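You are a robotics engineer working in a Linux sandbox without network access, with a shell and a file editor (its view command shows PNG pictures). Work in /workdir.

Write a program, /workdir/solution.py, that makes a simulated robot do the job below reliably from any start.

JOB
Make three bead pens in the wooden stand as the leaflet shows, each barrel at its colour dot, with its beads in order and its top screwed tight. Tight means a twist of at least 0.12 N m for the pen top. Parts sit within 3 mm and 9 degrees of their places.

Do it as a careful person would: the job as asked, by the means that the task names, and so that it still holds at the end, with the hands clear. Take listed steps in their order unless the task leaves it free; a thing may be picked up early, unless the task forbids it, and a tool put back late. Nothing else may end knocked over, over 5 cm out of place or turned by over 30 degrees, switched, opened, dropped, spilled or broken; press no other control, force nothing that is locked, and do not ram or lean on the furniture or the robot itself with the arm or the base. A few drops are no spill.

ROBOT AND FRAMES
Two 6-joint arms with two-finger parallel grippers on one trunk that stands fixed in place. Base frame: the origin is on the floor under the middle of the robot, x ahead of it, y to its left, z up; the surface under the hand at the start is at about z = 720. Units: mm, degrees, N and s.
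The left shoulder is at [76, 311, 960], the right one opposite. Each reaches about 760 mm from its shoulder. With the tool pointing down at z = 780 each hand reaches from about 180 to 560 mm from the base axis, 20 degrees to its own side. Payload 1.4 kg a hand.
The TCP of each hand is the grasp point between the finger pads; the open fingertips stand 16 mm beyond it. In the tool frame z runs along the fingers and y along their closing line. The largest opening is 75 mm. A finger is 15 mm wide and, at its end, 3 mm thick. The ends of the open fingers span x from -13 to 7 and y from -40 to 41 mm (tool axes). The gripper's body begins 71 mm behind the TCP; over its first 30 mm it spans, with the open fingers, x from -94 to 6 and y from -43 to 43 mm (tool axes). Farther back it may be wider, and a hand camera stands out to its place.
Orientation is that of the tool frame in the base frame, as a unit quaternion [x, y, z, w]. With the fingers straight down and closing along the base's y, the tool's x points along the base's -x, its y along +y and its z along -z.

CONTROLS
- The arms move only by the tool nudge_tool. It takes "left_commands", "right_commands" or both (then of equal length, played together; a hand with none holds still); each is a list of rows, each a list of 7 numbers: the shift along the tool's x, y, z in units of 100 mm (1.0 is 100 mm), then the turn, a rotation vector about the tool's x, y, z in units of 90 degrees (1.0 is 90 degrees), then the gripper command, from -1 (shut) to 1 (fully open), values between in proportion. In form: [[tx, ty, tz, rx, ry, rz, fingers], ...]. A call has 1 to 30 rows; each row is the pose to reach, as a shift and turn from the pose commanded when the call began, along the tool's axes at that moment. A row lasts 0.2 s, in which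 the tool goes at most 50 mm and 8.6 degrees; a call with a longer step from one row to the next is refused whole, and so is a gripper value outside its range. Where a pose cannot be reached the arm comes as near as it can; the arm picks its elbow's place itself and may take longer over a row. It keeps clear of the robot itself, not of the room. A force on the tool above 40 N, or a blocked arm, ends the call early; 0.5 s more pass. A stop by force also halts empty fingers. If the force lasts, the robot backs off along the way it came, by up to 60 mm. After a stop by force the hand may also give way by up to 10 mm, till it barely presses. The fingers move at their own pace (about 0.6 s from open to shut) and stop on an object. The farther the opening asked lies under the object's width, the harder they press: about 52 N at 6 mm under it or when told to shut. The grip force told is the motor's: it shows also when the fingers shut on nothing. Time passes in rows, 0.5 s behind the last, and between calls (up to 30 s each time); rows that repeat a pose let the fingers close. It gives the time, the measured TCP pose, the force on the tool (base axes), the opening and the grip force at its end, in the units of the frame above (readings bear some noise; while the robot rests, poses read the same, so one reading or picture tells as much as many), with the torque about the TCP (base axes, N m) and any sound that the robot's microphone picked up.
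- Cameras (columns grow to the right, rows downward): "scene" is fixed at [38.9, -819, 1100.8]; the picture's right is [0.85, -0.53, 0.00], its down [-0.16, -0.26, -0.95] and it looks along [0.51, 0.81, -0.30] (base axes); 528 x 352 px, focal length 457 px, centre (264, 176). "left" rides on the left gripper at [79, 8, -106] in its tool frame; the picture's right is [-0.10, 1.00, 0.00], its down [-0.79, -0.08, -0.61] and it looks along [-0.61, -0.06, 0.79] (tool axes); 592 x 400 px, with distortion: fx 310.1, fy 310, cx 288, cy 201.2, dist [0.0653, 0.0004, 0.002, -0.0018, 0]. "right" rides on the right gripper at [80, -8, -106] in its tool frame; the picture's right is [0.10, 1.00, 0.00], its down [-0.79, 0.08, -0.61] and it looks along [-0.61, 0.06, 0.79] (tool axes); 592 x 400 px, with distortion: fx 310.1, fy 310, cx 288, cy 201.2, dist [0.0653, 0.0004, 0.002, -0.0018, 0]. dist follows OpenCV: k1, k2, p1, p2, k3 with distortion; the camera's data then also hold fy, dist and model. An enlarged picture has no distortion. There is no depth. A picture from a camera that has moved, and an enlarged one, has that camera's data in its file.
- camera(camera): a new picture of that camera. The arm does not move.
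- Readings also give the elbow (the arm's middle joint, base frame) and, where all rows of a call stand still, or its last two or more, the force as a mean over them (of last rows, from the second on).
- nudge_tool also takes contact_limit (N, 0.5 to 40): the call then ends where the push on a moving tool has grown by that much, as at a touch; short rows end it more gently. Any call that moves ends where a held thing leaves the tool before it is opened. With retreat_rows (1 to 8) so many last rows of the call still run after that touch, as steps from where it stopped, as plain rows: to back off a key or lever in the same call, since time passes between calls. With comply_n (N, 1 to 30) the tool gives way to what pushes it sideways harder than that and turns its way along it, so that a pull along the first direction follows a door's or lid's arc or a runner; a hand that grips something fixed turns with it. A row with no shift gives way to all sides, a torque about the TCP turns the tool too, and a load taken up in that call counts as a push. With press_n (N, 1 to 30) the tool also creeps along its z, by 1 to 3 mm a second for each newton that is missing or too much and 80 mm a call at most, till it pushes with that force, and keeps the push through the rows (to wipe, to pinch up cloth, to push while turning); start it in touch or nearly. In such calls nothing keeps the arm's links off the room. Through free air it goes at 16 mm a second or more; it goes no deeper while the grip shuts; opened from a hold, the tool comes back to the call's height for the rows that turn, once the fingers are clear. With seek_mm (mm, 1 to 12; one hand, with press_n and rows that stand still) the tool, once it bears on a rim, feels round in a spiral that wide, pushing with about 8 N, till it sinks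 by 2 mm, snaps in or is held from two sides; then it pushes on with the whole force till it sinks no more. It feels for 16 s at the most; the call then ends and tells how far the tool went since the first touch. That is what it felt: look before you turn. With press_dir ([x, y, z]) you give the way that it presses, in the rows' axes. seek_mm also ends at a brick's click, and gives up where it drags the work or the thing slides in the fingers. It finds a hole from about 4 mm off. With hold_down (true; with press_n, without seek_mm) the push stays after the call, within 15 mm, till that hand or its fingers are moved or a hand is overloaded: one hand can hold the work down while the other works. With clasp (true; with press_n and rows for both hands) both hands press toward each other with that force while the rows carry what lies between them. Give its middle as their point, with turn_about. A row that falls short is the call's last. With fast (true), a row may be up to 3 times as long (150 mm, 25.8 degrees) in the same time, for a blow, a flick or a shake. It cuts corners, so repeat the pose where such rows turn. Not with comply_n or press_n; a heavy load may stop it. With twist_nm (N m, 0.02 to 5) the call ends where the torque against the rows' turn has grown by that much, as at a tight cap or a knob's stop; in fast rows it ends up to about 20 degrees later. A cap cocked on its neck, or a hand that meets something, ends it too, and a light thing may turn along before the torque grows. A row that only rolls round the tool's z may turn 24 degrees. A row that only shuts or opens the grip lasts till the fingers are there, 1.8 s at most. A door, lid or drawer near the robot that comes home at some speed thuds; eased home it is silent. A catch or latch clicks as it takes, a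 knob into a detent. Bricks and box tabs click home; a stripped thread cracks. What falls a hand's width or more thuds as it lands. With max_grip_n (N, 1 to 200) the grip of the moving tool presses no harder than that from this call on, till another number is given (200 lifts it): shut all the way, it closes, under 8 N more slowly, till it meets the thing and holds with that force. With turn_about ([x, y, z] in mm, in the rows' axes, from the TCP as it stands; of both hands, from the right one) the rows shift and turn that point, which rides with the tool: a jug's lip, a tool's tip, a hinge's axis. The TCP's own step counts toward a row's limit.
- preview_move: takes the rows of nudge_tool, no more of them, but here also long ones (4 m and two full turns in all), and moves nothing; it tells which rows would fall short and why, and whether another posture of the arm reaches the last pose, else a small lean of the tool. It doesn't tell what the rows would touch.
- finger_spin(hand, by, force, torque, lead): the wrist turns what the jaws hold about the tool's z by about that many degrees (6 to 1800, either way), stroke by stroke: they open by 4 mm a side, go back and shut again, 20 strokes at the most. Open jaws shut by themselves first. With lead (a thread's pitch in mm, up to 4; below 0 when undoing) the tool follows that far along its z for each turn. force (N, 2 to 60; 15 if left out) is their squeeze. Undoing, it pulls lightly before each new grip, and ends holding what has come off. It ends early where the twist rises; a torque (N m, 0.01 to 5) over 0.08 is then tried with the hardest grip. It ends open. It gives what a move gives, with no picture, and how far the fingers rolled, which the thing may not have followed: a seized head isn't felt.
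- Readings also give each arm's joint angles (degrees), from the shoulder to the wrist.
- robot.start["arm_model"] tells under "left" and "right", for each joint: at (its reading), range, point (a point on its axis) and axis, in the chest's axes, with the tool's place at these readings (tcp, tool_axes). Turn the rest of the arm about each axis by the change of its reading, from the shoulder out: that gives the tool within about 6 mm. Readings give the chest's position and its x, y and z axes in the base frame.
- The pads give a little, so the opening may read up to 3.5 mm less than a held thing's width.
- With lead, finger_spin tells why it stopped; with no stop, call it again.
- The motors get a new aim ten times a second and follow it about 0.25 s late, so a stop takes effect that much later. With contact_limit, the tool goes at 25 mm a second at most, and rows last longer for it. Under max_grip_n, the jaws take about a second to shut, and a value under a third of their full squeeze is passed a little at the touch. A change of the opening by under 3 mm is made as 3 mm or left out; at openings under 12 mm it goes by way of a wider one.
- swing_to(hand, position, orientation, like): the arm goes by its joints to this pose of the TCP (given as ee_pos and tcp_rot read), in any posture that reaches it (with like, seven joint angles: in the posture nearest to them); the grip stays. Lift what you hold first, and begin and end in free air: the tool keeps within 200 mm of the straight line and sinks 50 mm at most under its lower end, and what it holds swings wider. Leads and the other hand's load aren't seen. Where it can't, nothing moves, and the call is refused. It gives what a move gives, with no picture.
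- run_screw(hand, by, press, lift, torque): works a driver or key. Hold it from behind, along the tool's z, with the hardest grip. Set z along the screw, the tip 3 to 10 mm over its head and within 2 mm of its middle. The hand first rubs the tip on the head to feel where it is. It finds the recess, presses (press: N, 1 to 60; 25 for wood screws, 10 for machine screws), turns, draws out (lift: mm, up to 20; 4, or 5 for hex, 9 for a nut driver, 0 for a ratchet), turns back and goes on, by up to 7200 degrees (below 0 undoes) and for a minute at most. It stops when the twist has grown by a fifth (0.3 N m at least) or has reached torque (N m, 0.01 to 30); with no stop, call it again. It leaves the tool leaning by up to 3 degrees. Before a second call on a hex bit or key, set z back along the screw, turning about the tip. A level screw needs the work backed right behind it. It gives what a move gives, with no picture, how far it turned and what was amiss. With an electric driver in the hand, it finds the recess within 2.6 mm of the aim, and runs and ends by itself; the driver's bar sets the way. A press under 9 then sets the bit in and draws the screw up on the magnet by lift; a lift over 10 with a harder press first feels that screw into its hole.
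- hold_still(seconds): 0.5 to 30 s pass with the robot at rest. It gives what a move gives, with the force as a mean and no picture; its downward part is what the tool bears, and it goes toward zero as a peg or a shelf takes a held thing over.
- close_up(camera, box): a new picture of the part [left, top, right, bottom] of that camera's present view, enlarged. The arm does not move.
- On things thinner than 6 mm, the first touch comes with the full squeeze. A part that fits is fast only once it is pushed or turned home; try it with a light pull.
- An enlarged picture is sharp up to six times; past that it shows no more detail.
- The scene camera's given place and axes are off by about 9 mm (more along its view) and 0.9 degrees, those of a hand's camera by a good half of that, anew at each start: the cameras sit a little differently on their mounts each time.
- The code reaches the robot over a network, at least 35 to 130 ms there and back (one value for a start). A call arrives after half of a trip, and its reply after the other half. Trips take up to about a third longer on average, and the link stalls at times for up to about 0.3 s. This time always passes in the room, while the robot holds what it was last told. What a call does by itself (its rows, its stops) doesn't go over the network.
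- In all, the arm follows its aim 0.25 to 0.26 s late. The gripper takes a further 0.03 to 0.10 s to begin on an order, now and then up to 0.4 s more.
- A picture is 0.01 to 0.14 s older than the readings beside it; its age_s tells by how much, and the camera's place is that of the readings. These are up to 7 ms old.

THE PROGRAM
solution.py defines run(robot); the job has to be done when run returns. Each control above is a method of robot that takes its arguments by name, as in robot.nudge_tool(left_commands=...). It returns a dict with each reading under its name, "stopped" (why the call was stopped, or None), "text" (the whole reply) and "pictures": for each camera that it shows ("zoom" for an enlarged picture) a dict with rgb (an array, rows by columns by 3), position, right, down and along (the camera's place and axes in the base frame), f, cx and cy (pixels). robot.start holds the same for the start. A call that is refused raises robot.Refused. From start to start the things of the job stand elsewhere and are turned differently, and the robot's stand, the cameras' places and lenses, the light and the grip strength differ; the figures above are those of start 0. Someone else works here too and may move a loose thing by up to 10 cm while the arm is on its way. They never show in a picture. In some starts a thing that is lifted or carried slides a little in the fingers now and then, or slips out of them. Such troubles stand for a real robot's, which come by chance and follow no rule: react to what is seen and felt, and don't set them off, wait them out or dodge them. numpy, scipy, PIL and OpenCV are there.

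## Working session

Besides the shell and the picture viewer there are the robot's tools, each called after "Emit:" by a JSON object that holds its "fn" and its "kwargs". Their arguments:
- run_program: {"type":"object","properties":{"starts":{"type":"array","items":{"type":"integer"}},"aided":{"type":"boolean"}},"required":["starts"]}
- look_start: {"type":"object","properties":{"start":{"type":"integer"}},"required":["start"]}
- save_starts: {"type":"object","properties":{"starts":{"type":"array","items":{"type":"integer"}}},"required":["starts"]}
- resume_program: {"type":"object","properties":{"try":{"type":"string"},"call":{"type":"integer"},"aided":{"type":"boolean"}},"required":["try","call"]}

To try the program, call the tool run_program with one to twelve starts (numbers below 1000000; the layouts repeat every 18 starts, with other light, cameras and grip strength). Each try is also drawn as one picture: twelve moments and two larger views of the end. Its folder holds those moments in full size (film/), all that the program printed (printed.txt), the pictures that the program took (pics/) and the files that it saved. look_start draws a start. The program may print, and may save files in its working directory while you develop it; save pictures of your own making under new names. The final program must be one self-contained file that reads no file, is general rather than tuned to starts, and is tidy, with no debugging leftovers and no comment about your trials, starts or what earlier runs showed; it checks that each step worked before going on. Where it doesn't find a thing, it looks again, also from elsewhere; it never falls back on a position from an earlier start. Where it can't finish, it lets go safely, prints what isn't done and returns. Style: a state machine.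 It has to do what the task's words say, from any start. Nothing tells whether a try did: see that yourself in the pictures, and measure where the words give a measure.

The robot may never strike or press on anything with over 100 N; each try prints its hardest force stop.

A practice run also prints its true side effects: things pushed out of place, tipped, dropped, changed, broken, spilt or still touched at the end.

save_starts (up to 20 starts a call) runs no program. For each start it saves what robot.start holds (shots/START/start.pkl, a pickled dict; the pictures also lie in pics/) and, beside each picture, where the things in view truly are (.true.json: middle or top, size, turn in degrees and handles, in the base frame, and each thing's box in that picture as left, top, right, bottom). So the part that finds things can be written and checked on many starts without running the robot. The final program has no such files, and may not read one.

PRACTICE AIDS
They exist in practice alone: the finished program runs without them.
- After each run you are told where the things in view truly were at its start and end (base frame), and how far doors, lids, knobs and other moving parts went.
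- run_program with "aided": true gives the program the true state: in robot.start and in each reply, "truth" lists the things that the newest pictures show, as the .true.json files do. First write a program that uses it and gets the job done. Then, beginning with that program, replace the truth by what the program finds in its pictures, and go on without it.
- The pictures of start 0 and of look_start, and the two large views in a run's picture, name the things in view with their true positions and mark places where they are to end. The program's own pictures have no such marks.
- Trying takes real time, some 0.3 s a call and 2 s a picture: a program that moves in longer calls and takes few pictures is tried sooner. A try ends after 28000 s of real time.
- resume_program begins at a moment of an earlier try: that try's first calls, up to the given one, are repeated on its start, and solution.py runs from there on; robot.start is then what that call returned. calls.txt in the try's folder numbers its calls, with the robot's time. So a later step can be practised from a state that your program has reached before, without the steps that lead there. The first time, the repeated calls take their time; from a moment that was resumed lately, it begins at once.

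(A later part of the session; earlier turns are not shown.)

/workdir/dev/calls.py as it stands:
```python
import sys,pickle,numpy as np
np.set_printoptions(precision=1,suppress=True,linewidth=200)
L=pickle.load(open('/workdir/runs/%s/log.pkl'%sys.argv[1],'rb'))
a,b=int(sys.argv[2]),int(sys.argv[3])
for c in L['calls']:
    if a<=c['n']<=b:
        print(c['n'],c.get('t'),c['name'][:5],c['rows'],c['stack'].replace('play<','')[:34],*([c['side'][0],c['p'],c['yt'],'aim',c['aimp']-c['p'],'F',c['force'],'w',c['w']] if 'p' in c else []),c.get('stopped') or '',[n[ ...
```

```bash
cd /workdir; cat src/40_calibrate.py src/50_room.py src/55_grips.py | cut -c1-160; cat dev/ms.py
```

```text
# ---------------------------------------------------------------- calibration

@dataclass(eq=False)
class Mark:
    """A point that stands still in the room, at a height known to within leeway."""
    at: np.ndarray
    leeway: float
    z: float = field(init=False)

    def __post_init__(self):
        self.at, self.z = np.array(self.at), self.at[2]


class Calibration:
    """Fits the errors of both arms and the places of marks to all that the cameras saw."""

    def __init__(self, arms):
        self.arms = arms
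        self.sightings = []
        self.spans = []

    def add(self, seen, mark=None, noise=0.4):
        """Notes a sighting of a mark or, without one, of a point of the camera's own hand."""
        view = seen.view
        slope = (seen.pixel - view.centre) / view.f
        self.sightings.append((view.arm, view.q, slope, mark, seen.anchor, noise))

    def solve(self, rounds=4):
        marks = list(dict.fromkeys(s[3] for s in self.sightings if s[3] is not None))
        count = len(Arm.USUAL_ERRORS)
        first = count * len(self.arms)
        prior = np.r_[np.tile(Arm.USUAL_ERRORS, len(self.arms)), np.ravel([(*m.at[:2], m.z) for m in marks])]
        spread = np.r_[np.tile(Arm.ERROR_SPREAD, len(self.arms)), np.ravel([(100, 100, m.leeway) for m in marks])]
        x = np.r_[np.ravel([arm.errors for arm in self.arms]), np.ravel([m.at for m in marks])]
        for _ in range(rounds):
            firmness = 1 / (spread ** 2 + (prior - x) ** 2 / 6)
            normal, pull = np.diag(firmness), (prior - x) * firmness
            self.misses = []
            for k, arm in enumerate(self.arms):
                own = [s for s in self.sightings if s[0] is arm]
                if own:
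                    columns = np.array([first + 3 * marks.index(s[3]) if s[3] else -1 for s in own])
                    miss, jac = self.linearise(arm, own, x, slice(k * count, (k + 1) * count), columns)
                    weight = np.repeat(1 / (1 + (miss ** 2).sum(1) / 4), 2)
                    normal += jac.T @ (jac * weight[:, None])
                    pull -= jac.T @ (miss.ravel() * weight)
                    self.misses.append(miss)
            for a, b, length in self.spans:
                i, j = (first + 3 * marks.index(mark) for mark in (a, b))
                between, row = x[j:j + 3] - x[i:i + 3], np.zeros(len(x))
                row[i:i + 3], row[j:j + 3] = -unit(between), unit(between)
                normal += np.outer(row, row) / 0.1 ** 2
                pull += row * (length - np.linalg.norm(between)) / 0.1 ** 2
            x = x + np.linalg.solve(normal, pull)
        for k, arm in enumerate(self.arms):
            arm.errors = x[k * count:(k + 1) * count]
        for mark, at in zip(marks, x[first:].reshape(-1, 3)):
            mark.at = at

    @staticmethod
    def linearise(arm, sightings, x, errors, columns):
        """The misses of one arm's sightings, in units of their noise, and how they change with x."""
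        _, q, slopes, _, anchors, noise = (np.array(column) for column in zip(*sightings))
        fixed = columns >= 0
        spots = x[columns[:, None] + np.arange(3)]

        def misses(values, shift=0.0):
            p, rot = arm.true_pose(q, values)
            at, axes = arm.camera_pose(q, values)
            points = np.where(fixed[:, None], spots + shift, p + np.einsum("nij,nj->ni", rot, anchors))
            local = np.einsum("ni,nij->nj", points - at, axes)
            return (local[:, :2] - slopes * local[:, 2:]) / (noise * np.sqrt(1 + (slopes ** 2).sum(1)))[:, None]

        miss = misses(x[errors])
        jac = np.zeros(miss.shape + x.shape)
        for k, step in enumerate(np.eye(len(x[errors])) * 1e-3):
            jac[:, :, errors.start + k] = (misses(x[errors] + step) - miss) * 1e3
        for k, step in enumerate(np.eye(3)):
            jac[fixed, :, columns[fixed] + k] = (misses(x[errors], step) - miss)[fixed]
        return miss, jac.reshape(-1, len(x))

# ---------------------------------------------------------------- the room and ways through it

@dataclass(eq=False)
class Part:
    """A loose bead, top or barrel. Its mark lies rise above its middle; axis is None while unknown."""
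    kind: str
    mark: Mark
    rise: float = 0.0
    axis: np.ndarray = None
    facing: float = 0.0
    barrel: bool = False

    @property
    def centre(self):
        return self.mark.at - self.rise * UP

    @property
    def shape(self):
        return KINDS[self.kind][0]

    @property
    def upright(self):
        return self.axis is not None and self.axis[2] > 0.98

    @property
    def rest(self):
        """How far its middle is above what it lies on."""
        if self.axis is None:
            return self.shape.height / 2
        return -(self.shape.hull(self.facing) @ frame(self.axis).T)[:, 2].min()

    def suits(self, yaw):
        """Whether a hand with this heading would close squarely on it."""
        return self.shape is not FACETED or not self.upright or abs(wrap(yaw - self.facing - 30, 60)) < 13


@dataclass(eq=False)
class Pen:
    """A place in the stand and what has been built there."""
    colour: str
    socket: Mark
    seated: bool = False
    layers: int = 0
    turned: float = 0.0
    excess: float = 0.0
    tight: bool = False

    @property
    def due(self):
        """What it needs next: its barrel, a kind of part, or None for the screwing."""
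        return ("barrel", *LEAFLET[self.colour], None)[self.seated + self.layers]

    @property
    def neck(self):
        return self.socket.at * [1, 1, 0] + (SOCKET_FLOOR_Z + BARREL_LENGTH - COLLAR) * UP

    @property
    def tip(self):
        return self.neck + (COLLAR + ROD_LENGTH) * UP

    @property
    def waist(self):
        return self.socket.at * [1, 1, 0] + HOLD_Z * UP

    @property
    def crown(self):
        """The middle of its top."""
        return self.filled(4) + (CAP.height / 2 + 0.5) * UP

    def filled(self, count):
        """The point of the rod up to which its first beads reach."""
        return self.neck + (COLLAR + sum(KINDS[kind][0].height for kind in LEAFLET[self.colour][:count])) * UP

    def middle(self, layer):
        return self.crown if layer == 4 else (self.filled(layer) + self.filled(layer + 1)) / 2

    def hulls(self, layer):
        """Points that span the part of a layer, and points that span what is under it."""
        barrel = self.neck + np.vstack([circle(BARREL_RADIUS, z) for z in (COLLAR, -14)])
        return [self.middle(k) + KINDS[LEAFLET[self.colour][k]][0].hull() if k >= 0 else barrel
                for k in (layer, layer - 1)]


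def finger_points(opening):
    """Points on the skin of both fingers, in the tool's frame."""
    return np.array([(x, side * (opening / 2 + y), z) for z, front, thickness in FINGER
                     for x in np.linspace(FINGERTIP[0], front, 3 + int(-front / 14))
                     for side in (-1, 1) for y in (0, thickness / 2, thickness)])


def hand_balls():
    """Balls (x, y, z, radius) that fill the gripper's body, its motor and its camera."""
    body = [(x, y, -86, 17) for x in (-8, -32, -56, -80) for y in (-28, 0, 28)]
    motor = [(-44, 0, z, 33) for z in (-120, -140, -160)]
    bracket = [(x, 0, -141 + x / 14, 8) for x in (0, 15, 30, 45, 60)]
    camera = [(x, y, z, 8) for x, z in ((86, -114), (94, -124), (75, -122), (83, -133)) for y in (-13, 0, 13)]
    return np.array(body + motor + bracket + camera, float)


def body(arm, q, opening, load=(), shift=np.zeros(3)):
    """Centres and radii of balls that stand for an arm at joint angles q, with what it carries."""
    p, rot, axes, joints = arm.chain.links(q)
    p = p + rot @ shift
    fingers = finger_points(opening)
    balls = np.vstack([np.c_[fingers, np.zeros(len(fingers))], hand_balls(), *load])
    share = np.linspace(0, 1, 9)[:, None]
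    forearm = joints[..., 2:3, :] * (1 - share) + joints[..., 3:4, :] * share
    wrist = joints[..., 4:5, :] + np.array([[-22], [0], [22]]) * axes[..., 4:5, :]
    link = (wrist[..., :1, :] + joints[..., 3:4, :]) / 2
    centres = np.concatenate([p[..., None, :] + balls[:, :3] @ rot.swapaxes(-1, -2), forearm, link, wrist], -2)
    return centres, np.r_[balls[:, 3], np.full(9, 47.0), np.full(4, 40.0)]


def true_body(arm, q, opening, load=()):
    """The same where the arm truly is when its joints read q."""
    return body(arm, q + arm.bend(q), opening, load, arm.errors[12:15])


def apart(still, moving):
    """The gap between each ball of the moving body and the still one."""
    (their_centres, their_radii), (centres, radii) = still, moving
    return np.min([cKDTree(their_centres[their_radii == r]).query(centres, distance_upper_bound=150)[0] - r
                   for r in np.unique(their_radii)], 0) - radii


def box_distance(points, low, high):
    out = np.maximum(low - points, points - high)
    return np.linalg.norm(np.maximum(out, 0), axis=-1) + np.minimum(out.max(-1), 0)


class Room:
    """What is known to stand where, and which poses and paths keep clear of it."""

    def __init__(self, arms):
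        self.arms = arms
        self.pens, self.parts, self.barrels = [], [], []
        self.tried, self.empty_grips = [], []
        self.origin, self.axes = np.array([520.0, 0.0, 0.0]), np.eye(3)

    def other(self, arm):
        return self.arms[arm is self.arms[0]]

    def align(self):
        """Takes the board's place from the sockets."""
        at = np.array(sorted((pen.socket.at for pen in self.pens), key=lambda p: p[1]))
        self.origin, self.axes = at.mean(0) * [1, 1, 0], turn(UP, heading(at[-1] - at[0]) - 90)

    def on_board(self, points):
        return self.origin + np.asarray(points, float) @ self.axes.T

    def local(self, points):
        return (points - self.origin) @ self.axes

    def off_mat(self, points):
        """How far points are outside the mat's edge; below zero within."""
        return box_distance(self.local(points)[..., :2], *MAT[:, :2])

    def floor(self, points):
        return np.where(self.off_mat(points) < 0, MAT_Z, TABLE_Z)

    def gaps(self, points, ignore=()):
        """The distance of points from the nearest thing on the table."""
        posts = [(part.centre, 0, 9.5) for part in self.parts if part not in ignore]
        for barrel in self.barrels:
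            if barrel not in ignore:
                posts += [(barrel.mark.at - 75 * UP, 75, 5), (barrel.mark.at, COLLAR + ROD_LENGTH, 2)]
        for pen in self.pens:
            if pen.seated and pen not in ignore:
                posts += [(pen.neck - 50 * UP, 50, 5), (pen.neck + 10 * UP, 54, 9.5 if pen.layers else 2)]
        posts += [(pin, 4, 1.5) for pin in self.on_board(PINS)]
        local = self.local(points)
        gaps = box_distance(points, *PLATE)
        for low, high in FIXTURES:
            gaps = np.minimum(gaps, box_distance(local, low, high))
        for foot, height, radius in posts:
            gaps = np.minimum(gaps, box_distance(points, foot, foot + height * UP) - radius)
        return gaps

    def clearance(self, arm, q, opening, ignore=(), load=(), hands_gap=20.0):
        """How far an arm at q keeps from everything; fingertips count as 6 mm off the mat when on it.

        The robot keeps clear of itself by its readings, so these count for the plate and the other arm.
        """
        centres, radii = true_body(arm, q, opening, load)
        local = self.local(centres)
        floor = np.minimum(box_distance(local, *MAT), box_distance(local, *TABLE)) + 6 * (radii == 0)
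        as_read, other = body(arm, q, opening, load), self.other(arm)
        gaps = np.minimum.reduce([self.gaps(centres, ignore), floor, box_distance(as_read[0], *PLATE) - PLATE_MARGIN])
        if np.isfinite(hands_gap):
            gaps = np.minimum(gaps, apart(body(other, other.q, other.width), as_read) + radii - hands_gap)
        return (gaps - radii).min(-1)

    @staticmethod
    def postures(arm, p, rot):
        """Joint angles for tool poses, and a cost that is endless out of reach and grows near limits."""
        q, miss = arm.joints_for(p, rot)
        limits = arm.chain.limits + np.outer(np.arange(6) == 2, [16, -18])
        room = np.minimum(q - limits[:, 0], limits[:, 1] - q).min(-1)
        return q, np.where((miss < 0.5) & (room > 4), np.maximum(1 - room / 24, 0) ** 2 * 3, np.inf)

    def way_to(self, arm, p, yaw, tilt, load=(), hands_gap=20.0, least=4.0):
        """A joint path to a pose: the lowest that keeps clear, or else the one that keeps clearest; or None."""
        here, axes = arm.pose()
        ends = [(here, *yaw_and_tilt(axes)), (p, yaw, tilt)]
        best = None
        for height, back in [(0, 0)] + list(itertools.product((810, 870, 930, 980), (0, 50, 110))):
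            stops = []
            for at, its_yaw, its_tilt in ends:
                if at[2] < height - 10:
                    top = at * [1, 1, 0] + height * UP - back * unit((at - arm.chain.base) * [1, 1, 0])
                    top[0] = max(top[0], BEFORE_PLATE)
                    stops.append((top, its_yaw, its_tilt))
            if height and not stops:
                continue
            path, miss = arm.route(stops + ends[1:])
            if miss.max() > 1 or path[:, 2].max() > 160:
                continue
            whole = np.vstack([arm.q, path])
            gaps = self.clearance(arm, whole, max(arm.width, arm.opening), (), load, hands_gap)
            steps = np.linalg.norm(np.diff(arm.chain.pose(whole)[0], axis=0), axis=1)
            gone = np.r_[0, np.cumsum(steps)]
            need = np.minimum(28, np.minimum(gaps[0] + 0.2 * gone, gaps[-1] + 0.2 * (gone[-1] - gone)) - 4)
            spare = (gaps - need).min()
            if spare >= 0:
                return path
            if gaps[1:-1].min(initial=99) > least and (best is None or spare > best[0]):
                best = spare, path

    def hidden(self, eye, target, ignore):
        """Whether something stands in the line of sight, for one eye or many."""
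        sight = target + np.linspace(0.1, 1, 30)[:, None] * (eye - target)[..., None, :]
        return self.gaps(sight, ignore).min(-1) < 4

    def viewpoints(self, arm, target, yaw, tilt, distance, ignore=(), sway=(40, 20, 70)):
        """Tool poses (position, yaw, tilt) that show the target, those nearest to the wish first."""
        steps = np.array(list(itertools.product(*(np.linspace(-1, 1, n) for n in (9, 7, 5)))))
        yaws, tilts, distances = (steps * sway + [yaw, tilt, distance]).T
        rot = attitude(yaws, tilts)
        eye = target - distances[:, None] * (rot @ arm.mount_axes @ unit(np.array([0, -0.33, 1])))
        p = eye - rot @ arm.mount_at
        q, cost = self.postures(arm, p, rot)
        cost = cost + (steps ** 2) @ [3, 1.5, 1]
        if any(isinstance(thing, Pen) for thing in ignore):
            cost[np.abs(unit((eye - target) * [1, 1, 0]) @ self.axes[:, 0]) < 0.24] += 4
        for k in np.argsort(cost)[:np.isfinite(cost).sum()]:
            if not self.hidden(eye[k], target, ignore) and self.clearance(arm, q[k], arm.opening) > 25:
                yield p[k], yaws[k], tilts[k]

# ---------------------------------------------------------------- choosing how to hold things

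# The cost of putting a part down once more on its way.
DETOUR = 25.0


@dataclass
class Grip:
    """A way to take a part: the tool's pose on it, and the tilt and heading at which it is let go."""
    arm: Arm
    p: np.ndarray
    yaw: float
    tilt: float
    cost: float
    last_tilt: float = 0.0
    last_yaw: float = 0.0
    direct: bool = True

    @property
    def rot(self):
        return attitude(self.yaw, self.tilt)


def jaws_for(shape):
    return shape.width + 10


def pinch_points(rise, tilts):
    """For each tilt the point between the pads, rise above their lowest corner, that is safest to aim at."""
    sin, cos = np.sin(np.radians(tilts)), np.cos(np.radians(tilts))
    inset = np.minimum(1.5 + (rise - 1.5 * (sin + cos)) / (2 * np.maximum(sin, 0.01)), 5.2)
    depth = (rise - (inset - TIP_WIDTH * (sin < 0)) * sin) / cos
    return HEEL - np.stack([inset, 0 * inset, depth], -1)


def pinch_poses(room, part, yaws, tilts):
    """Where the TCP goes to pinch a part low down, and how deep in the pads the part then sits."""
    rot, shifts = attitude(yaws, tilts), np.array([0, -3, -6, 3, 6])[:, None]
    p = part.centre - (rot @ pinch_points(part.rest, tilts)[..., None])[..., 0] + shifts[..., None] * level(yaws)
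    tips = p[..., None, :] + finger_points(jaws_for(part.shape))[:58] @ rot.swapaxes(-1, -2)
    p[..., 2] += np.maximum((np.where(room.off_mat(tips) < 2, MAT_Z, TABLE_Z) - tips[..., 2]).max(-1), 0)
    inset, _, depth = np.moveaxis(HEEL - np.einsum("kni,nij->knj", part.centre - p, rot), -1, 0)
    depth = np.minimum.reduce([depth, inset, (TIP_WIDTH - inset + depth) / np.sqrt(2)])
    best = (np.minimum(depth, 4) - 0.2 * np.abs(shifts)).argmax(0), np.arange(len(yaws))
    return p[best], depth[best] + 2.5 * (part.shape is CAP and part.upright)


def grips(room, arm, part, tilts, yaws=None):
    """The ways in which an arm can take a part, with their costs."""
    azimuth = heading(part.centre - arm.chain.base)
    if yaws is None and part.shape is FACETED:
        yaws = (part.facing + 30 + np.add.outer(np.arange(0, 360, 60), [-7, 0, 7])).ravel()
    elif yaws is None:
        yaws = azimuth + np.arange(-110, 111, 10)
    yaws, tilts = (grid.ravel() for grid in np.meshgrid(yaws, tilts))
    (p, depth), rot = pinch_poses(room, part, yaws, tilts), attitude(yaws, tilts)
    q, cost = room.postures(arm, np.array([p, p + 45 * UP]), rot)
    cost = cost.mean(0) + (wrap(yaws - azimuth) / 50) ** 2 + np.where(depth > 1, np.maximum(3.2 - depth, 0) * 4, np.inf)
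    cost += 10 * room.hidden(p + rot @ arm.mount_at, part.centre, [part])
    for old in room.tried:
        unlike = np.linalg.norm(np.c_[p - old.p, wrap(yaws - old.yaw), 1.5 * (tilts - old.tilt)], axis=1) / 25
        cost += 12 * (old.arm is arm) * np.exp(-unlike ** 2)
    usable = np.flatnonzero(np.isfinite(cost))
    if len(usable) == 0:
        return []
    gaps = room.clearance(arm, q[:, usable], jaws_for(part.shape), [part], hands_gap=-np.inf).min(0)
    return [Grip(arm, p[k], yaws[k], tilts[k], cost[k] + max(6 - gap, 0) ** 2 / 3, tilts[k])
            for k, gap in zip(usable, gaps) if gap > 0]


def stretch(q):
    """A cost for postures in which the arm is too straight to be moved finely."""
    return (np.maximum(STRETCHED - q[..., 2], 0) / 12) ** 2


def threading_yaws(room, arm, pen, tilts):
    """For each tilt the best heading of an arm at a pen's rod, and its cost."""
    swings = np.arange(-40, 41, 10)
    yaws = heading(pen.tip - arm.chain.base) + swings
    rot = attitude(*np.meshgrid(yaws, tilts))
    p = pen.tip + np.array([35, -8])[:, None, None, None] * UP - rot @ [2, 0, 12]
    q, cost = room.postures(arm, p, rot)
    cost = cost.max(0) + stretch(q[1]) + ((swings + 10 * arm.sign) / 25) ** 2
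    return {tilt: (yaws[row.argmin()], row.min()) for tilt, row in zip(tilts, cost)}


def best_grip(room, part, pen):
    """The best way to take an upright part and bring it to a pen with the same hand, or None."""
    tilts, found = np.arange(0, 46, 5), []
    for arm in room.arms:
        at_rod = threading_yaws(room, arm, pen, tilts)
        for grip in grips(room, arm, part, tilts):
            grip.cost += at_rod[grip.tilt][1] + ((grip.tilt - 20) / 20) ** 2
            found.append(grip)
    return min((grip for grip in found if np.isfinite(grip.cost)), key=lambda grip: grip.cost, default=None)


def moving_grip(room, part):
    """The best way to take a part that is to be put down elsewhere and, if it can be, stood up; or None."""
    found, tilts = [], np.arange(-50, 51, 5)
    if part.axis[2] < -0.9:
        ways = [(None, 70.0)]
    elif part.upright:
        ways = [(None, 0.0)]
    else:
        ends = [part.axis] if part.shape is CAP else [part.axis, -part.axis]
        ways = [([heading(sense * end)], sense * np.degrees(np.arccos(end[2]))) for end in ends for sense in (1, -1)]
    for arm, (yaws, slope) in itertools.product(room.arms, ways + [(None, 360.0)] * (not part.upright)):
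        for grip in grips(room, arm, part, tilts, yaws):
            grip.last_tilt, grip.direct = np.clip(grip.tilt + slope, -25, 50), False
            short = abs(grip.tilt + slope - grip.last_tilt) / (24 if part.shape is CAP else 16)
            if short > 1:
                grip.last_tilt, grip.cost = max(grip.tilt, -5), grip.cost + 40
            else:
                grip.cost += 5 * short ** 2
            grip.cost += DETOUR + ((grip.tilt - 15) / 30) ** 2 + ((grip.last_tilt - 15) / 25) ** 2
            found.append(grip)
    return min(found, key=lambda grip: grip.cost, default=None)


def plan_grip(room, part, pen):
    """How to take a bead or top: straight to a pen if that goes well, or else to move it first; or None."""
    grip = part.upright and best_grip(room, part, pen)
    return grip if grip and grip.cost < DETOUR else moving_grip(room, part)


def free_spot(room, held, pen):
    """A place on the mat and a heading for putting a held part down, from where it can best go on to a pen."""
    arm, tilt, found = held.arm, held.grip.last_tilt, []
    spots = room.on_board([(x, y, MAT_Z) for x in range(-135, 96, 23) for y in range(-180, 391, 30)])
    spots = spots[room.gaps(spots + 7 * UP) > 24]
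    swings = np.arange(-90, 91, 15)
    yaws = heading(spots - arm.chain.base)[:, None] + swings
    rot = attitude(yaws, tilt)
    p = spots[:, None] + UP - rot @ held.lowest(tilt)
    q, cost = room.postures(arm, np.array([p, p + 40 * UP]), rot)
    farness = np.linalg.norm(spots - pen.socket.at, axis=1)[:, None] / 100
    cost = cost.sum(0) + stretch(q[0]) + farness + (swings / 60) ** 2
    while np.isfinite(cost).any() and len(found) < 20:
        row, column = at = np.unravel_index(cost.argmin(), cost.shape)
        own_cost, cost[at] = cost[at], np.inf
        if room.clearance(arm, q[0][at], 30, hands_gap=-np.inf) < 4.5:
            continue
        alike = np.linalg.norm(spots - spots[row], axis=1) < 70, np.abs(swings - swings[column]) < 35
        cost[np.outer(*alike)] = np.inf
        if room.way_to(arm, p[at] + 40 * UP, yaws[at], tilt, held.load, least=6.0) is None:
            continue
        axis = rot[at] @ held.axis
        stands = axis[2] > 0.85 or (axis[2] < -0.85 and held.part.shape is not CAP)
        grip = plan_grip(room, Part(held.part.kind, Mark(spots[row] + 7 * UP, 1), 0, UP if stands else axis), pen)
        found.append((own_cost + (grip.cost if grip else 200), spots[row], yaws[at]))
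        if grip and grip.cost < 4:
            break
    if not found:
        raise Trouble("no place to put the %s part down" % held.part.kind)
    dbg('  spots', len(found), min(f[0] for f in found))
    return min(found, key=lambda choice: choice[0])[1:]


def barrel_grip(room, barrel, pen):
    """The best way to take an upright barrel under its neck and bring it to its socket, or None."""
    found, tilts = [], np.arange(35, 61, 5)
    for arm in room.arms:
        ends = []
        for neck, rise in ((barrel.mark.at, 0), (pen.neck, 15)):
            p, swings = neck - (BARREL_GRIP - rise) * UP, np.arange(-40, 41, 10)
            yaws = heading(p - arm.chain.base) + swings
            q, cost = room.postures(arm, np.array([p, p + 45 * UP])[:, None, None], attitude(*np.meshgrid(yaws, tilts)))
            gaps = room.clearance(arm, q[0], 32, [barrel], hands_gap=-np.inf)
            ends.append((yaws, cost.sum(0) + stretch(q[0]) + np.maximum(14 - gaps, 0) + (swings / 25) ** 2))
        for row, tilt in enumerate(tilts):
            cost = sum(cost[row].min() for _, cost in ends) + abs(tilt - 48) / 10
            yaw, last_yaw = (yaws[cost[row].argmin()] for yaws, cost in ends)
            found.append(Grip(arm, barrel.mark.at - BARREL_GRIP * UP, yaw, tilt, cost, tilt, last_yaw))
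    return min((grip for grip in found if np.isfinite(grip.cost)), key=lambda grip: grip.cost, default=None)


@dataclass
class Stance:
    """How one hand holds a barrel still while the other turns the top from one heading to another."""
    holder: Arm
    yaw: float
    turner: Arm
    tilt: float
    first: float
    last: float

    @property
    def point(self):
        return pinch_points(TURN_RISE, self.tilt)


def standoff(pen, yaw):
    """The pose from which a hand with this heading goes round a pen's barrel."""
    return pen.waist + 6 * UP - 24 * level(yaw) - attitude(yaw, HOLD_TILT) @ HOLD_POINT, yaw, HOLD_TILT


def stances(room, pen):
    """For each way to hold a pen's barrel the best way to screw its top, the best first."""
    found = []
    for holder in room.arms:
        turner = room.other(holder)
        yaws = -holder.sign * np.arange(-30, 101, 10.0)
        rot = attitude(yaws, HOLD_TILT)
        q, cost = room.postures(holder, pen.waist - rot @ HOLD_POINT, rot)
        gaps = room.clearance(holder, q, 24, [pen], hands_gap=-np.inf)
        cost = cost + stretch(q) + np.where(gaps > 3, np.maximum(8 - gaps, 0), np.inf)
        sweep, tilts = np.arange(-130, 131, 10.0), np.arange(0, 61, 5.0)
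        rot = attitude(*np.meshgrid(sweep, tilts))
        reach = (rot @ pinch_points(TURN_RISE, tilts)[:, None, :, None])[..., 0]
        turning, strain = room.postures(turner, pen.crown - reach, rot)
        strain += stretch(turning) + np.maximum(14 - room.clearance(turner, turning, 22, [pen], hands_gap=-np.inf), 0)
        usable = strain < 12
        for k in np.flatnonzero(np.isfinite(cost)):
            if room.way_to(holder, *standoff(pen, yaws[k]), least=6.0) is None:
                continue
            gaps, own = np.full(strain.shape, -np.inf), []
            gaps[usable] = np.minimum(*(apart(model(holder, q[k], 10), model(turner, turning[usable], 22)).min(-1)
                                        for model in (body, true_body)))
            costs = strain + (np.maximum(12 - gaps, 0) / 3) ** 2 + cost[k] + tilts[:, None] / 30
            for count in range(4, 11):
                total = np.lib.stride_tricks.sliding_window_view(costs, count, 1).max(-1) - 4 * np.log((count - 1) / 9)
                row, column = np.unravel_index(total.argmin(), total.shape)
                own.append((total[row, column], tilts[row], sweep[column + count - 1], sweep[column]))
            total, *stroke = min(own)
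            found.append((total, Stance(holder, yaws[k], turner, *stroke)))
    dbg('merit', np.array(sorted(m for m, _ in found)))
    return [stance for total, stance in sorted(found, key=lambda pair: pair[0]) if total < 30]
from sn import *
import cv2
def lazy(run):
    L=pickle.load(open('/workdir/runs/%s/log.pkl'%run,'rb'))
    files=sorted(glob.glob('/workdir/runs/%s/pics/*_zoom.png'%run),key=lambda f:int(os.path.basename(f).split('_')[0]))[-len(L['views']):]
    for pic in L['start']['pictures'].values():
        if pic['rgb'] is None: pic['rgb']=np.zeros((400,592,3),np.uint8)
    V={v['call']:(f,v) for f,v in zip(files,L['views'])}
    def view(call):
        f,v=V[call]; arm=S.Arm(Fake(L['start']),v['side']); arm.errors=v['errors']; arm.white=v['white']; arm.q=v['q']; arm.width=v['width']
        w=S.View(arm,v['q'],dict(v['pic'],rgb=np.array(Image.open(f).convert('RGB')))); w.tag=v['tag']; w.call=call; return w
    return L,V,view
def before(run,call):
    f=max((f for f in glob.glob('/workdir/runs/%s/snap_*.pkl'%run) if int(re.findall(r'(\d+)\.pkl',f)[0])<=call),key=lambda f:int(re.findall(r'(\d+)\.pkl',f)[0]))
    return S.unsnap(Fake(None),f)
def draw(patch,*sets,scale=1):
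    im=np.uint8(np.clip(patch.image*200,0,255)).copy()
    im=cv2.resize(im,None,fx=scale,fy=scale,interpolation=cv2.INTER_LINEAR)
    for pts,col in sets:
        for p in np.atleast_2d(pts):
            c=(patch.middle+p*[1,-1]*patch.detail+.5)*scale; cv2.circle(im,(int(c[0]),int(c[1])),1,col,-1)
    return im
def sheet(ims,cols,name='/tmp/m.png'):
    h=max(i.shape[0] for i in ims); w=max(i.shape[1] for i in ims); W=np.zeros((h*((len(ims)+cols-1)//cols),w*min(cols,len(ims)),3),np.uint8)
    for k,i in enumerate(ims): W[k//cols*h:k//cols*h+i.shape[0],k%cols*w:k%cols*w+i.shape[1]]=i
    Image.fromarray(W).save(name)
def label(im,t): cv2.putText(im,t,(2,12),0,0.42,(255,0,0),1); return im
if __name__=='__main__':
    run='035_start36'; L,V,view=lazy(run); ims=[]
    for n in (456,466,472):
        own,side=view(n),view(n+1); j=before(run,n); pen=j.room.pens[2]; arm=own.arm
        p,rot=arm.pose(); centre=p+rot@(S.pinch_points(7,20.)+[-1,0,0])
        patch=S.Patch(side,centre,(30,30),6.0)
        shift,score,outline=S.finger_near(patch,p,rot,arm.width,10); off=patch.room(shift)-centre
        tip=pen.tip+[2.6,2.1,-2]; seen=S.rod_near(side,tip,20,8)
        print(n,shift,score,off,seen.score,side.at,centre, S.yaw_and_tilt(rot))
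        ims.append(draw(patch,(outline,(255,0,0)),(patch.flat(tip),(0,0,255)),(patch.flat(side.at+side.ray(seen.pixel)*200),(0,255,0)),(S.rim(patch.flat(centre+off+S.ROUND.hull()))[0],(255,255,0))))
        patch=S.Patch(own,centre,(30,30),6.0)
        ims.append(draw(patch,(patch.flat(p+S.finger_points(arm.width)@rot.T),(255,0,0)),(patch.flat(tip-off),(0,0,255)),(S.rim(patch.flat(centre+S.ROUND.hull()))[0],(255,255,0))))
    sheet(ims,4)
```

```bash
cd /workdir; grep -n "TROUBLE\|pull" runs/042_start135/dbg.txt | head -40; echo; grep -n "TROUBLE\|pull" runs/042_start128/dbg.txt | head -40; cat dev/v1.py dev/v2.py
```

```text
491: 855   pull 4.52 [0.3 1.8]
492: 855 TROUBLE the top part does not go on the teal pen
502: 865 TROUBLE the rod of the teal pen is not to be seen
561:1118 TROUBLE no teal part is to be found
600:1312 TROUBLE the teal part is not where it was
612:1326 TROUBLE the teal part is not where it was
644:1444 TROUBLE the teal part is not where it was
678:1565 TROUBLE the teal part is not where it was
710:1683 TROUBLE the teal part is not where it was
742:1801 TROUBLE the teal part is not where it was
830:1960 TROUBLE the top part does not come over the rod of the purple pen
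872:2174 TROUBLE no black part is to be found
892:2247 TROUBLE the fingers did not close on the black part
921:2356 TROUBLE the black part did not come between the fingers
976:2614 TROUBLE no black part is to be found

561: 957 TROUBLE the rod of the teal pen is not to be seen
583: 976   pull 2.12 [-0.1  0.1]
584: 976 TROUBLE the top part does not go on the teal pen
636:1213 TROUBLE no teal part is to be found
674:1406 TROUBLE no teal part is to be found
707:1586 TROUBLE no teal part is to be found
725:1637 TROUBLE the top part did not come between the fingers
744:1686 TROUBLE the fingers did not close on the top part
764:1740 TROUBLE the fingers did not close on the top part
782:1778 TROUBLE the fingers did not close on the top part
808:1858 TROUBLE the fingers did not close on the top part
829:1933 TROUBLE the top part did not come between the fingers
848:2012 TROUBLE the top part did not come between the fingers
869:2084 TROUBLE the top part did not come between the fingers
889:2139 TROUBLE the fingers did not close on the top part
from ms import *
import sys
run=sys.argv[1]; a,b=int(sys.argv[2]),int(sys.argv[3]); cols=int(sys.argv[4]) if len(sys.argv)>4 else 4
L,V,view=lazy(run); ims=[]
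for n in sorted(V):
    if a<=n<=b:
        im=np.array(Image.open(V[n][0]).convert('RGB').resize((400,270))); ims.append(label(im,'%d %s %s'%(n,V[n][1]['side'][0],V[n][1]['tag'])))
sheet(ims[:24],cols); print(len(ims))
from ms import *
import sys
run=sys.argv[1]; L,V,view=lazy(run); ims=[]
for n in map(int,sys.argv[3:]):
    n=max(c for c in V if c<=n)
    im=np.array(Image.open(V[n][0]).convert('RGB').resize((444,300))); ims.append(label(im,'%d %s %s'%(n,V[n][1]['side'][0],V[n][1]['tag'])))
sheet(ims,int(sys.argv[2]))
```

```bash
cd /workdir; sed -n 762,850p runs/042_start135/dbg.txt | cut -c1-210
```

```text
1837 confirm top 0.52 [-5.4  6.4  0. ]
1849 low top 0.52 [-1.3 -0. ] 0.11
1849   miss [-2.1 -2.9  0. ]
1862 low top 0.52 [-1.1 -0.3] 0.20
1862   miss [-1.6 -1.8  0. ]
1863 grip 11.30 20.90
1865 STATE move purple top 2768.20
1865   spots 1 3.45
1865 set down [370.4 -79.  726. ] 95.46 -25.00 [ 0.  -0.3  1. ] [-3.7  0.   8. ]
1869   down [1.5 0.1 8.3] [-2.5 -3.3  5.2] 11.30
1872 STATE look_again purple top 2784.60
1875 study top [371.8 -78.9 733. ] 0.48
1878 study top [370.  -76.2 733. ] 0.54
1881 study top [369.7 -73.6 733. ] 0.50
1881   axis [0.0, 0.0, 1.0] 0.55 0.00 [0.5 0.6]
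1881 STATE choose purple top 2799.90
1881 STATE fetch purple top 2799.90
1881 grip top True right [369.3 -75.6 733.1] 35.97 35 35 0.57
1884 confirm by outline top 0.66 0.04
1884 confirm top 0.66 [2.8 2.  0. ]
1893 low top 0.74 [0.7 0.5] 0.31
1893   miss [-2.9 -1.   0. ]
1898 low top 0.71 [0.5 0.6] 0.31
1898   miss [-0.5  0.4  0. ]
1899 grip 11.70 18.10
1901 STATE place purple top 2829.60
1908   held own 0.67 fingers 0.93 [ 4.6 -1.6] arc 3.05 [-0.9 -1. ] depth 1.2
1908   bead below 0.58 [ 0.1 -4. ]
1908   rod left 0.87 0.00 [-0.   0.1]
1908   bead below 0.62 [ 0.8 -0.7]
1908   rod right 0.59 0.00 [-0.1 -0. ]
1908   measure [-1.5 -4.5 -2.2] hold [-0.9  0.2  0.9] tip [-0.3  0.1 -4. ] rel [ 0.3 -2.2 14.2] res [0.6]
1912   hover True was 3.6
1915   held own 0.70 fingers 0.91 [ 4.9 -1.1] arc 2.81 [-0.9 -0.8] depth 1.1
1915   bead below 0.64 [0.4 1.1]
1915   rod left 0.86 0.00 [-0.   0.1]
1915   bead below 0.71 [ 0.  -0.2]
1915   rod right 0.70 0.00 [-0.1  0. ]
1915   measure [-1.4 -4.7 -1.5] hold [-0.7  0.3  0.8] tip [-0.1 -0.3 -2.8] rel [0.7 1.2 3.8] res [0.2]
1925   hover True was 1.0
1927   held own 0.70 fingers 0.91 [ 4.3 -2.2] arc 2.65 [-0.9 -0.8] depth 1.2
1927   bead below 0.65 [-0.5 -1.2]
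1927   rod left 0.86 0.00 [-0.   0.1]
1927   bead below 0.67 [ 0.2 -0.3]
1927   rod right 0.59 0.00 [-0.2  0. ]
1927   measure [-1.6 -4.1 -2.7] hold [-0.8  0.3  0.9] tip [-0.2  0.2 -3.9] rel [1.3 1.1 5. ] res [0.2]
1929   hover True was 1.0
1931   held own 0.69 fingers 0.91 [ 4.9 -1.9] arc 2.97 [-1.  -0.8] depth 1.3
1931   bead below 0.67 [0.2 0.3]
1931   rod left 0.87 0.00 [-0.1  0.1]
1931   bead below 0.66 [-0.1 -0.1]
1931   rod right 0.63 0.00 [-0.1  0. ]
1931   measure [-1.6 -4.7 -2.3] hold [-0.9  0.2  1. ] tip [-0.4  0.2 -3.4] rel [1.9 1.  5.4] res [0.2]
1942   hover True was 1.4
1944   held own 0.69 fingers 0.90 [ 5.  -1.9] arc 2.28 [-0.5 -0.7] depth 0.7
1944   bead below 0.44 [-1.1 -4. ]
1944   rod left None 0.00 None
1944   bead below 0.31 [ 0.8 -1.3]
1944   rod right None 0.00 None
1944   measure [-1.7 -4.9 -2.3] hold [-1.   0.2  0.2] tip [-1.3  1.5 -7.2] rel [1.7 0.2 9.3] res []
1949   hover True was 1.0
1951   held own 0.64 fingers 0.90 [ 5.1 -2. ] arc 2.54 [-0.7 -0.6] depth 0.9
1951   bead below 0.43 [-0.4 -4. ]
1951   rod left None 0.00 None
1951   bead below 0.31 [ 1.9 -1.2]
1951   rod right None 0.00 None
1951   measure [-1.6 -4.9 -2.3] hold [-1.1  0.3  0.3] tip [ -2.4   2.2 -11. ] rel [2.6 0.5 8.9] res []
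1960   hover True was 1.5
1960 TROUBLE the top part does not come over the rod of the purple pen
1960 STATE recover purple top 2894.40
1961 STATE inspect purple top 2896.50
1968 pen moved pink [ 0.3  0.6 -0. ]
1971 check black 0.28 [-3.4 -0.3] gap 0.63
1975 check black 0.43 [-8.9 11. ] gap 0.99
1979 check black 0.37 [-9.6  8.2] gap 0.45
1983 check black 0.29 [-2.  -6.2] gap 0.47
1983 STATE resume purple top 2949.30
1983 STATE move purple top 2949.30
1983   spots 1 0.91
1983 set down [440.   10.8 726. ] 39.29 35 [-0. -0.  1.] [4.1 0.  5.8]
1988   down [0.3 4.9 0.6] [-3.  -1.1  5.5] 11.30
1991 STATE look_again purple top 2963.90
1995 study top [440.2  15.6 733. ] None
1998 study top [440.2  15.6 733. ] 0.46
2001 study top [439.9   6.3 733. ] None
2001   axis [0.17, 0.98, 0.0] 0.61 -0.03 [0.4 0.3]
2001 STATE choose purple top 2987.40
2001 STATE search_table purple black 2987.40
2056 study black [443.6  25.2 730. ] None
```

```bash
cd /workdir/dev; python3 v2.py 042_start135 4 1914 1915 1930 1931 1943 1944 1950 1951 1967 1971 1975 1983; python3 calls.py 042_start135 1915 1961 | cut -c1-220
```

```text
1915 None close 0 look<measure<line_up<thread<place  
1916 2849.9 nudge 3 trim<settle<hover<line_up r [503.3  30.2 891.6] [46.9 34.1] aim [2.3 1.8 1. ] F [-1.8 -2.2  0.1] w 11.7  
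1917 2851.0 nudge 3 trim<settle<hover<line_up r [505.9  31.8 896.9] [46.8 35.2] aim [ 0.2  0.5 -3.4] F [-0.9 -0.1  0.8] w 11.7  
1918 2852.2 nudge 3 trim<settle<hover<line_up r [504.8  31.9 896.6] [47. 35.] aim [ 1.4  0.9 -2.3] F [1.2 0.3 0.2] w 11.7  
1919 2853.4 nudge 3 trim<settle<hover<line_up r [505.4  31.  896.6] [46.8 35. ] aim [ 0.5  1.3 -2.4] F [-1.8 -1.7 -1.3] w 11.7  
1920 2854.6 nudge 3 trim<settle<hover<line_up r [504.4  31.6 896.2] [47.  34.9] aim [ 1.1  1.1 -2.2] F [2.  1.4 2.1] w 11.7  
1921 2855.7 nudge 3 trim<settle<hover<line_up r [504.5  31.4 895.7] [46.9 34.9] aim [ 1.3  1.  -1.6] F [ 0.3 -0.3 -0.2] w 11.7  
1922 2856.9 nudge 3 trim<settle<hover<line_up r [503.6  30.2 893.5] [46.8 34.4] aim [2.1 2.3 0.1] F [-1.4 -1.7 -0.1] w 11.7  
1923 2858.1 nudge 3 trim<settle<hover<line_up r [503.6  30.6 893.5] [46.9 34.4] aim [2.3 2.5 0.4] F [-0.5 -0.7  0.1] w 11.7  
1924 2859.2 nudge 3 trim<settle<hover<line_up r [504.9  31.5 893.8] [46.9 34.8] aim [1.3 1.6 0.2] F [-2.8 -2.4 -0.7] w 11.7  
1925 2860.4 nudge 3 trim<settle<hover<line_up r [504.   30.8 893.3] [46.9 34.5] aim [1.9 2.1 0.5] F [-3.3 -1.2 -0.8] w 11.7  
1926 None close 0 look<measure<line_up<thread<place  
1927 None close 0 look<measure<line_up<thread<place  
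1928 2861.8 nudge 3 trim<settle<hover<line_up r [502.4  29.4 892.3] [46.8 33.9] aim [3.9 3.9 2.6] F [-1.9 -0.9 -1.5] w 11.7  
1929 2863.5 nudge 6 trim<settle<hover<line_up r [504.3  30.7 893.4] [46.8 34.5] aim [2.9 3.7 2.1] F [-1.4 -0.8 -0.1] w 11.7  
1930 None close 0 look<measure<line_up<thread<place  
1931 None close 0 look<measure<line_up<thread<place  
1932 2864.9 nudge 3 trim<settle<hover<line_up r [505.   32.  896.7] [46.9 34.7] aim [1.7 2.9 0.3] F [-1.9 -2.6 -1.2] w 11.7  
1933 2866.0 nudge 3 trim<settle<hover<line_up r [502.9  30.3 884.7] [46.9 33.2] aim [ 2.9  3.9 10.6] F [ 2.6  0.6 -0.5] w 11.7  
1934 2867.8 nudge 6 trim<settle<hover<line_up r [503.4  30.5 887.7] [46.8 33.2] aim [ 2.2  3.8 11.8] F [1.7 1.3 0.2] w 11.7  
1935 2869.6 nudge 6 trim<settle<hover<line_up r [504.   30.9 891.9] [46.8 33.2] aim [ 1.8  4.  11.4] F [ 0.2  0.1 -0.9] w 11.7  
1936 2870.7 nudge 3 trim<settle<hover<line_up r [503.9  30.9 891.9] [46.8 33.2] aim [1.5 3.9 8. ] F [-0.3 -0.1 -1.2] w 11.7  
1937 2871.9 nudge 3 trim<settle<hover<line_up r [504.1  31.3 895.4] [46.9 33.6] aim [1.3 3.8 4.5] F [3.9 3.5 0.3] w 11.7  
1938 2873.0 nudge 3 trim<settle<hover<line_up r [503.6  31.1 890.5] [46.9 33.1] aim [1.7 4.  8.1] F [-2.9 -2.2 -2.2] w 11.7  
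1939 2874.2 nudge 3 trim<settle<hover<line_up r [504.   31.7 891.4] [46.9 33.3] aim [1.4 3.5 7.7] F [-1.9 -1.9 -0.8] w 11.7  
1940 2875.3 nudge 3 trim<settle<hover<line_up r [504.2  31.8 892.6] [46.9 33.3] aim [0.8 3.1 6.1] F [ 0.6 -0.4  0.1] w 11.7  
1941 2876.5 nudge 3 trim<settle<hover<line_up r [504.7  31.9 897.8] [46.9 33.8] aim [-0.4  2.4  0. ] F [ 1.1 -0.4 -0.1] w 11.7  
1942 2877.7 nudge 3 trim<settle<hover<line_up r [504.2  31.5 893.8] [46.9 33.4] aim [-0.1  2.6  1.6] F [1.9 1.9 0.7] w 11.7  
1943 None close 0 look<measure<line_up<thread<place  
1944 None close 0 look<measure<line_up<thread<place  
1945 2879.0 nudge 3 trim<settle<hover<line_up r [504.   32.5 890.7] [46.9 33.3] aim [0.  3.3 4.7] F [-2.6 -2.8 -1.1] w 11.7  
1946 2880.1 nudge 3 trim<settle<hover<line_up r [504.   32.9 888.5] [47.  33.2] aim [-0.3  3.3  5.9] F [-0.3 -0.8 -1.6] w 11.7  
1947 2881.3 nudge 3 trim<settle<hover<line_up r [503.9  33.  888.4] [47.  33.2] aim [-0.1  3.5  6. ] F [-2.4 -2.  -0.7] w 11.7  
1948 2882.5 nudge 3 trim<settle<hover<line_up r [503.9  33.  888.4] [47.  33.2] aim [-0.3  3.5  6.7] F [0.6 0.  0. ] w 11.7  
1949 2883.6 nudge 3 trim<settle<hover<line_up r [503.8  32.9 888.7] [47.  33.2] aim [-0.2  3.7  6.6] F [3.3 1.8 0. ] w 11.7  
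1950 None close 0 look<measure<line_up<thread<place  
1951 None close 0 look<measure<line_up<thread<place  
1952 2885.0 nudge 3 trim<settle<hover<line_up r [503.4  33.  884.7] [47.1 32.9] aim [-0.9  3.4  6.6] F [-2.  -2.1 -1.6] w 11.7  
1953 2886.2 nudge 3 trim<settle<hover<line_up r [503.2  33.2 884.5] [47.1 32.9] aim [-1.   3.3  5.1] F [ 2.  -0.6 -0.5] w 11.7  
1954 2887.3 nudge 3 trim<settle<hover<line_up r [503.4  33.3 886.1] [47.1 33. ] aim [-1.2  3.3  4.3] F [3.  1.8 1.3] w 11.7  
1955 2888.5 nudge 3 trim<settle<hover<line_up r [503.3  33.4 886.1] [47.2 33.1] aim [-1.2  3.2  4.3] F [1.9 1.9 0.1] w 11.7  
1956 2889.6 nudge 3 trim<settle<hover<line_up r [503.2  33.6 886.1] [47.2 33.1] aim [-1.1  3.1  4.3] F [ 0.8  0.3 -1. ] w 11.7  
1957 2890.8 nudge 3 trim<settle<hover<line_up r [503.2  33.6 886. ] [47.2 33.1] aim [-1.1  3.2  4.4] F [1.5 0.7 0.3] w 11.7  
1958 2891.9 nudge 3 trim<settle<hover<line_up r [503.1  33.6 886. ] [47.2 33.1] aim [-1.1  3.1  4.4] F [ 0.9 -0.4  0.1] w 11.7  
1959 2893.1 nudge 3 trim<settle<hover<line_up r [503.1  33.7 886. ] [47.2 33.1] aim [-1.   3.1  4.4] F [-0.7 -1.3 -0.8] w 11.7  
1960 2894.4 nudge 3 trim<settle<hover<line_up r [503.   33.8 886.2] [47.2 33.1] aim [-1.   3.   4.1] F [-3.1 -3.1 -0.9] w 11.7  
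1961 2896.5 nudge 8 follow<go<shift<rise r [503.2  33.2 906.2] [47.4 32.5] aim [ 0.1  3.7 23.3] F [-0.1 -0.7 -3.5] w 11.7  
```

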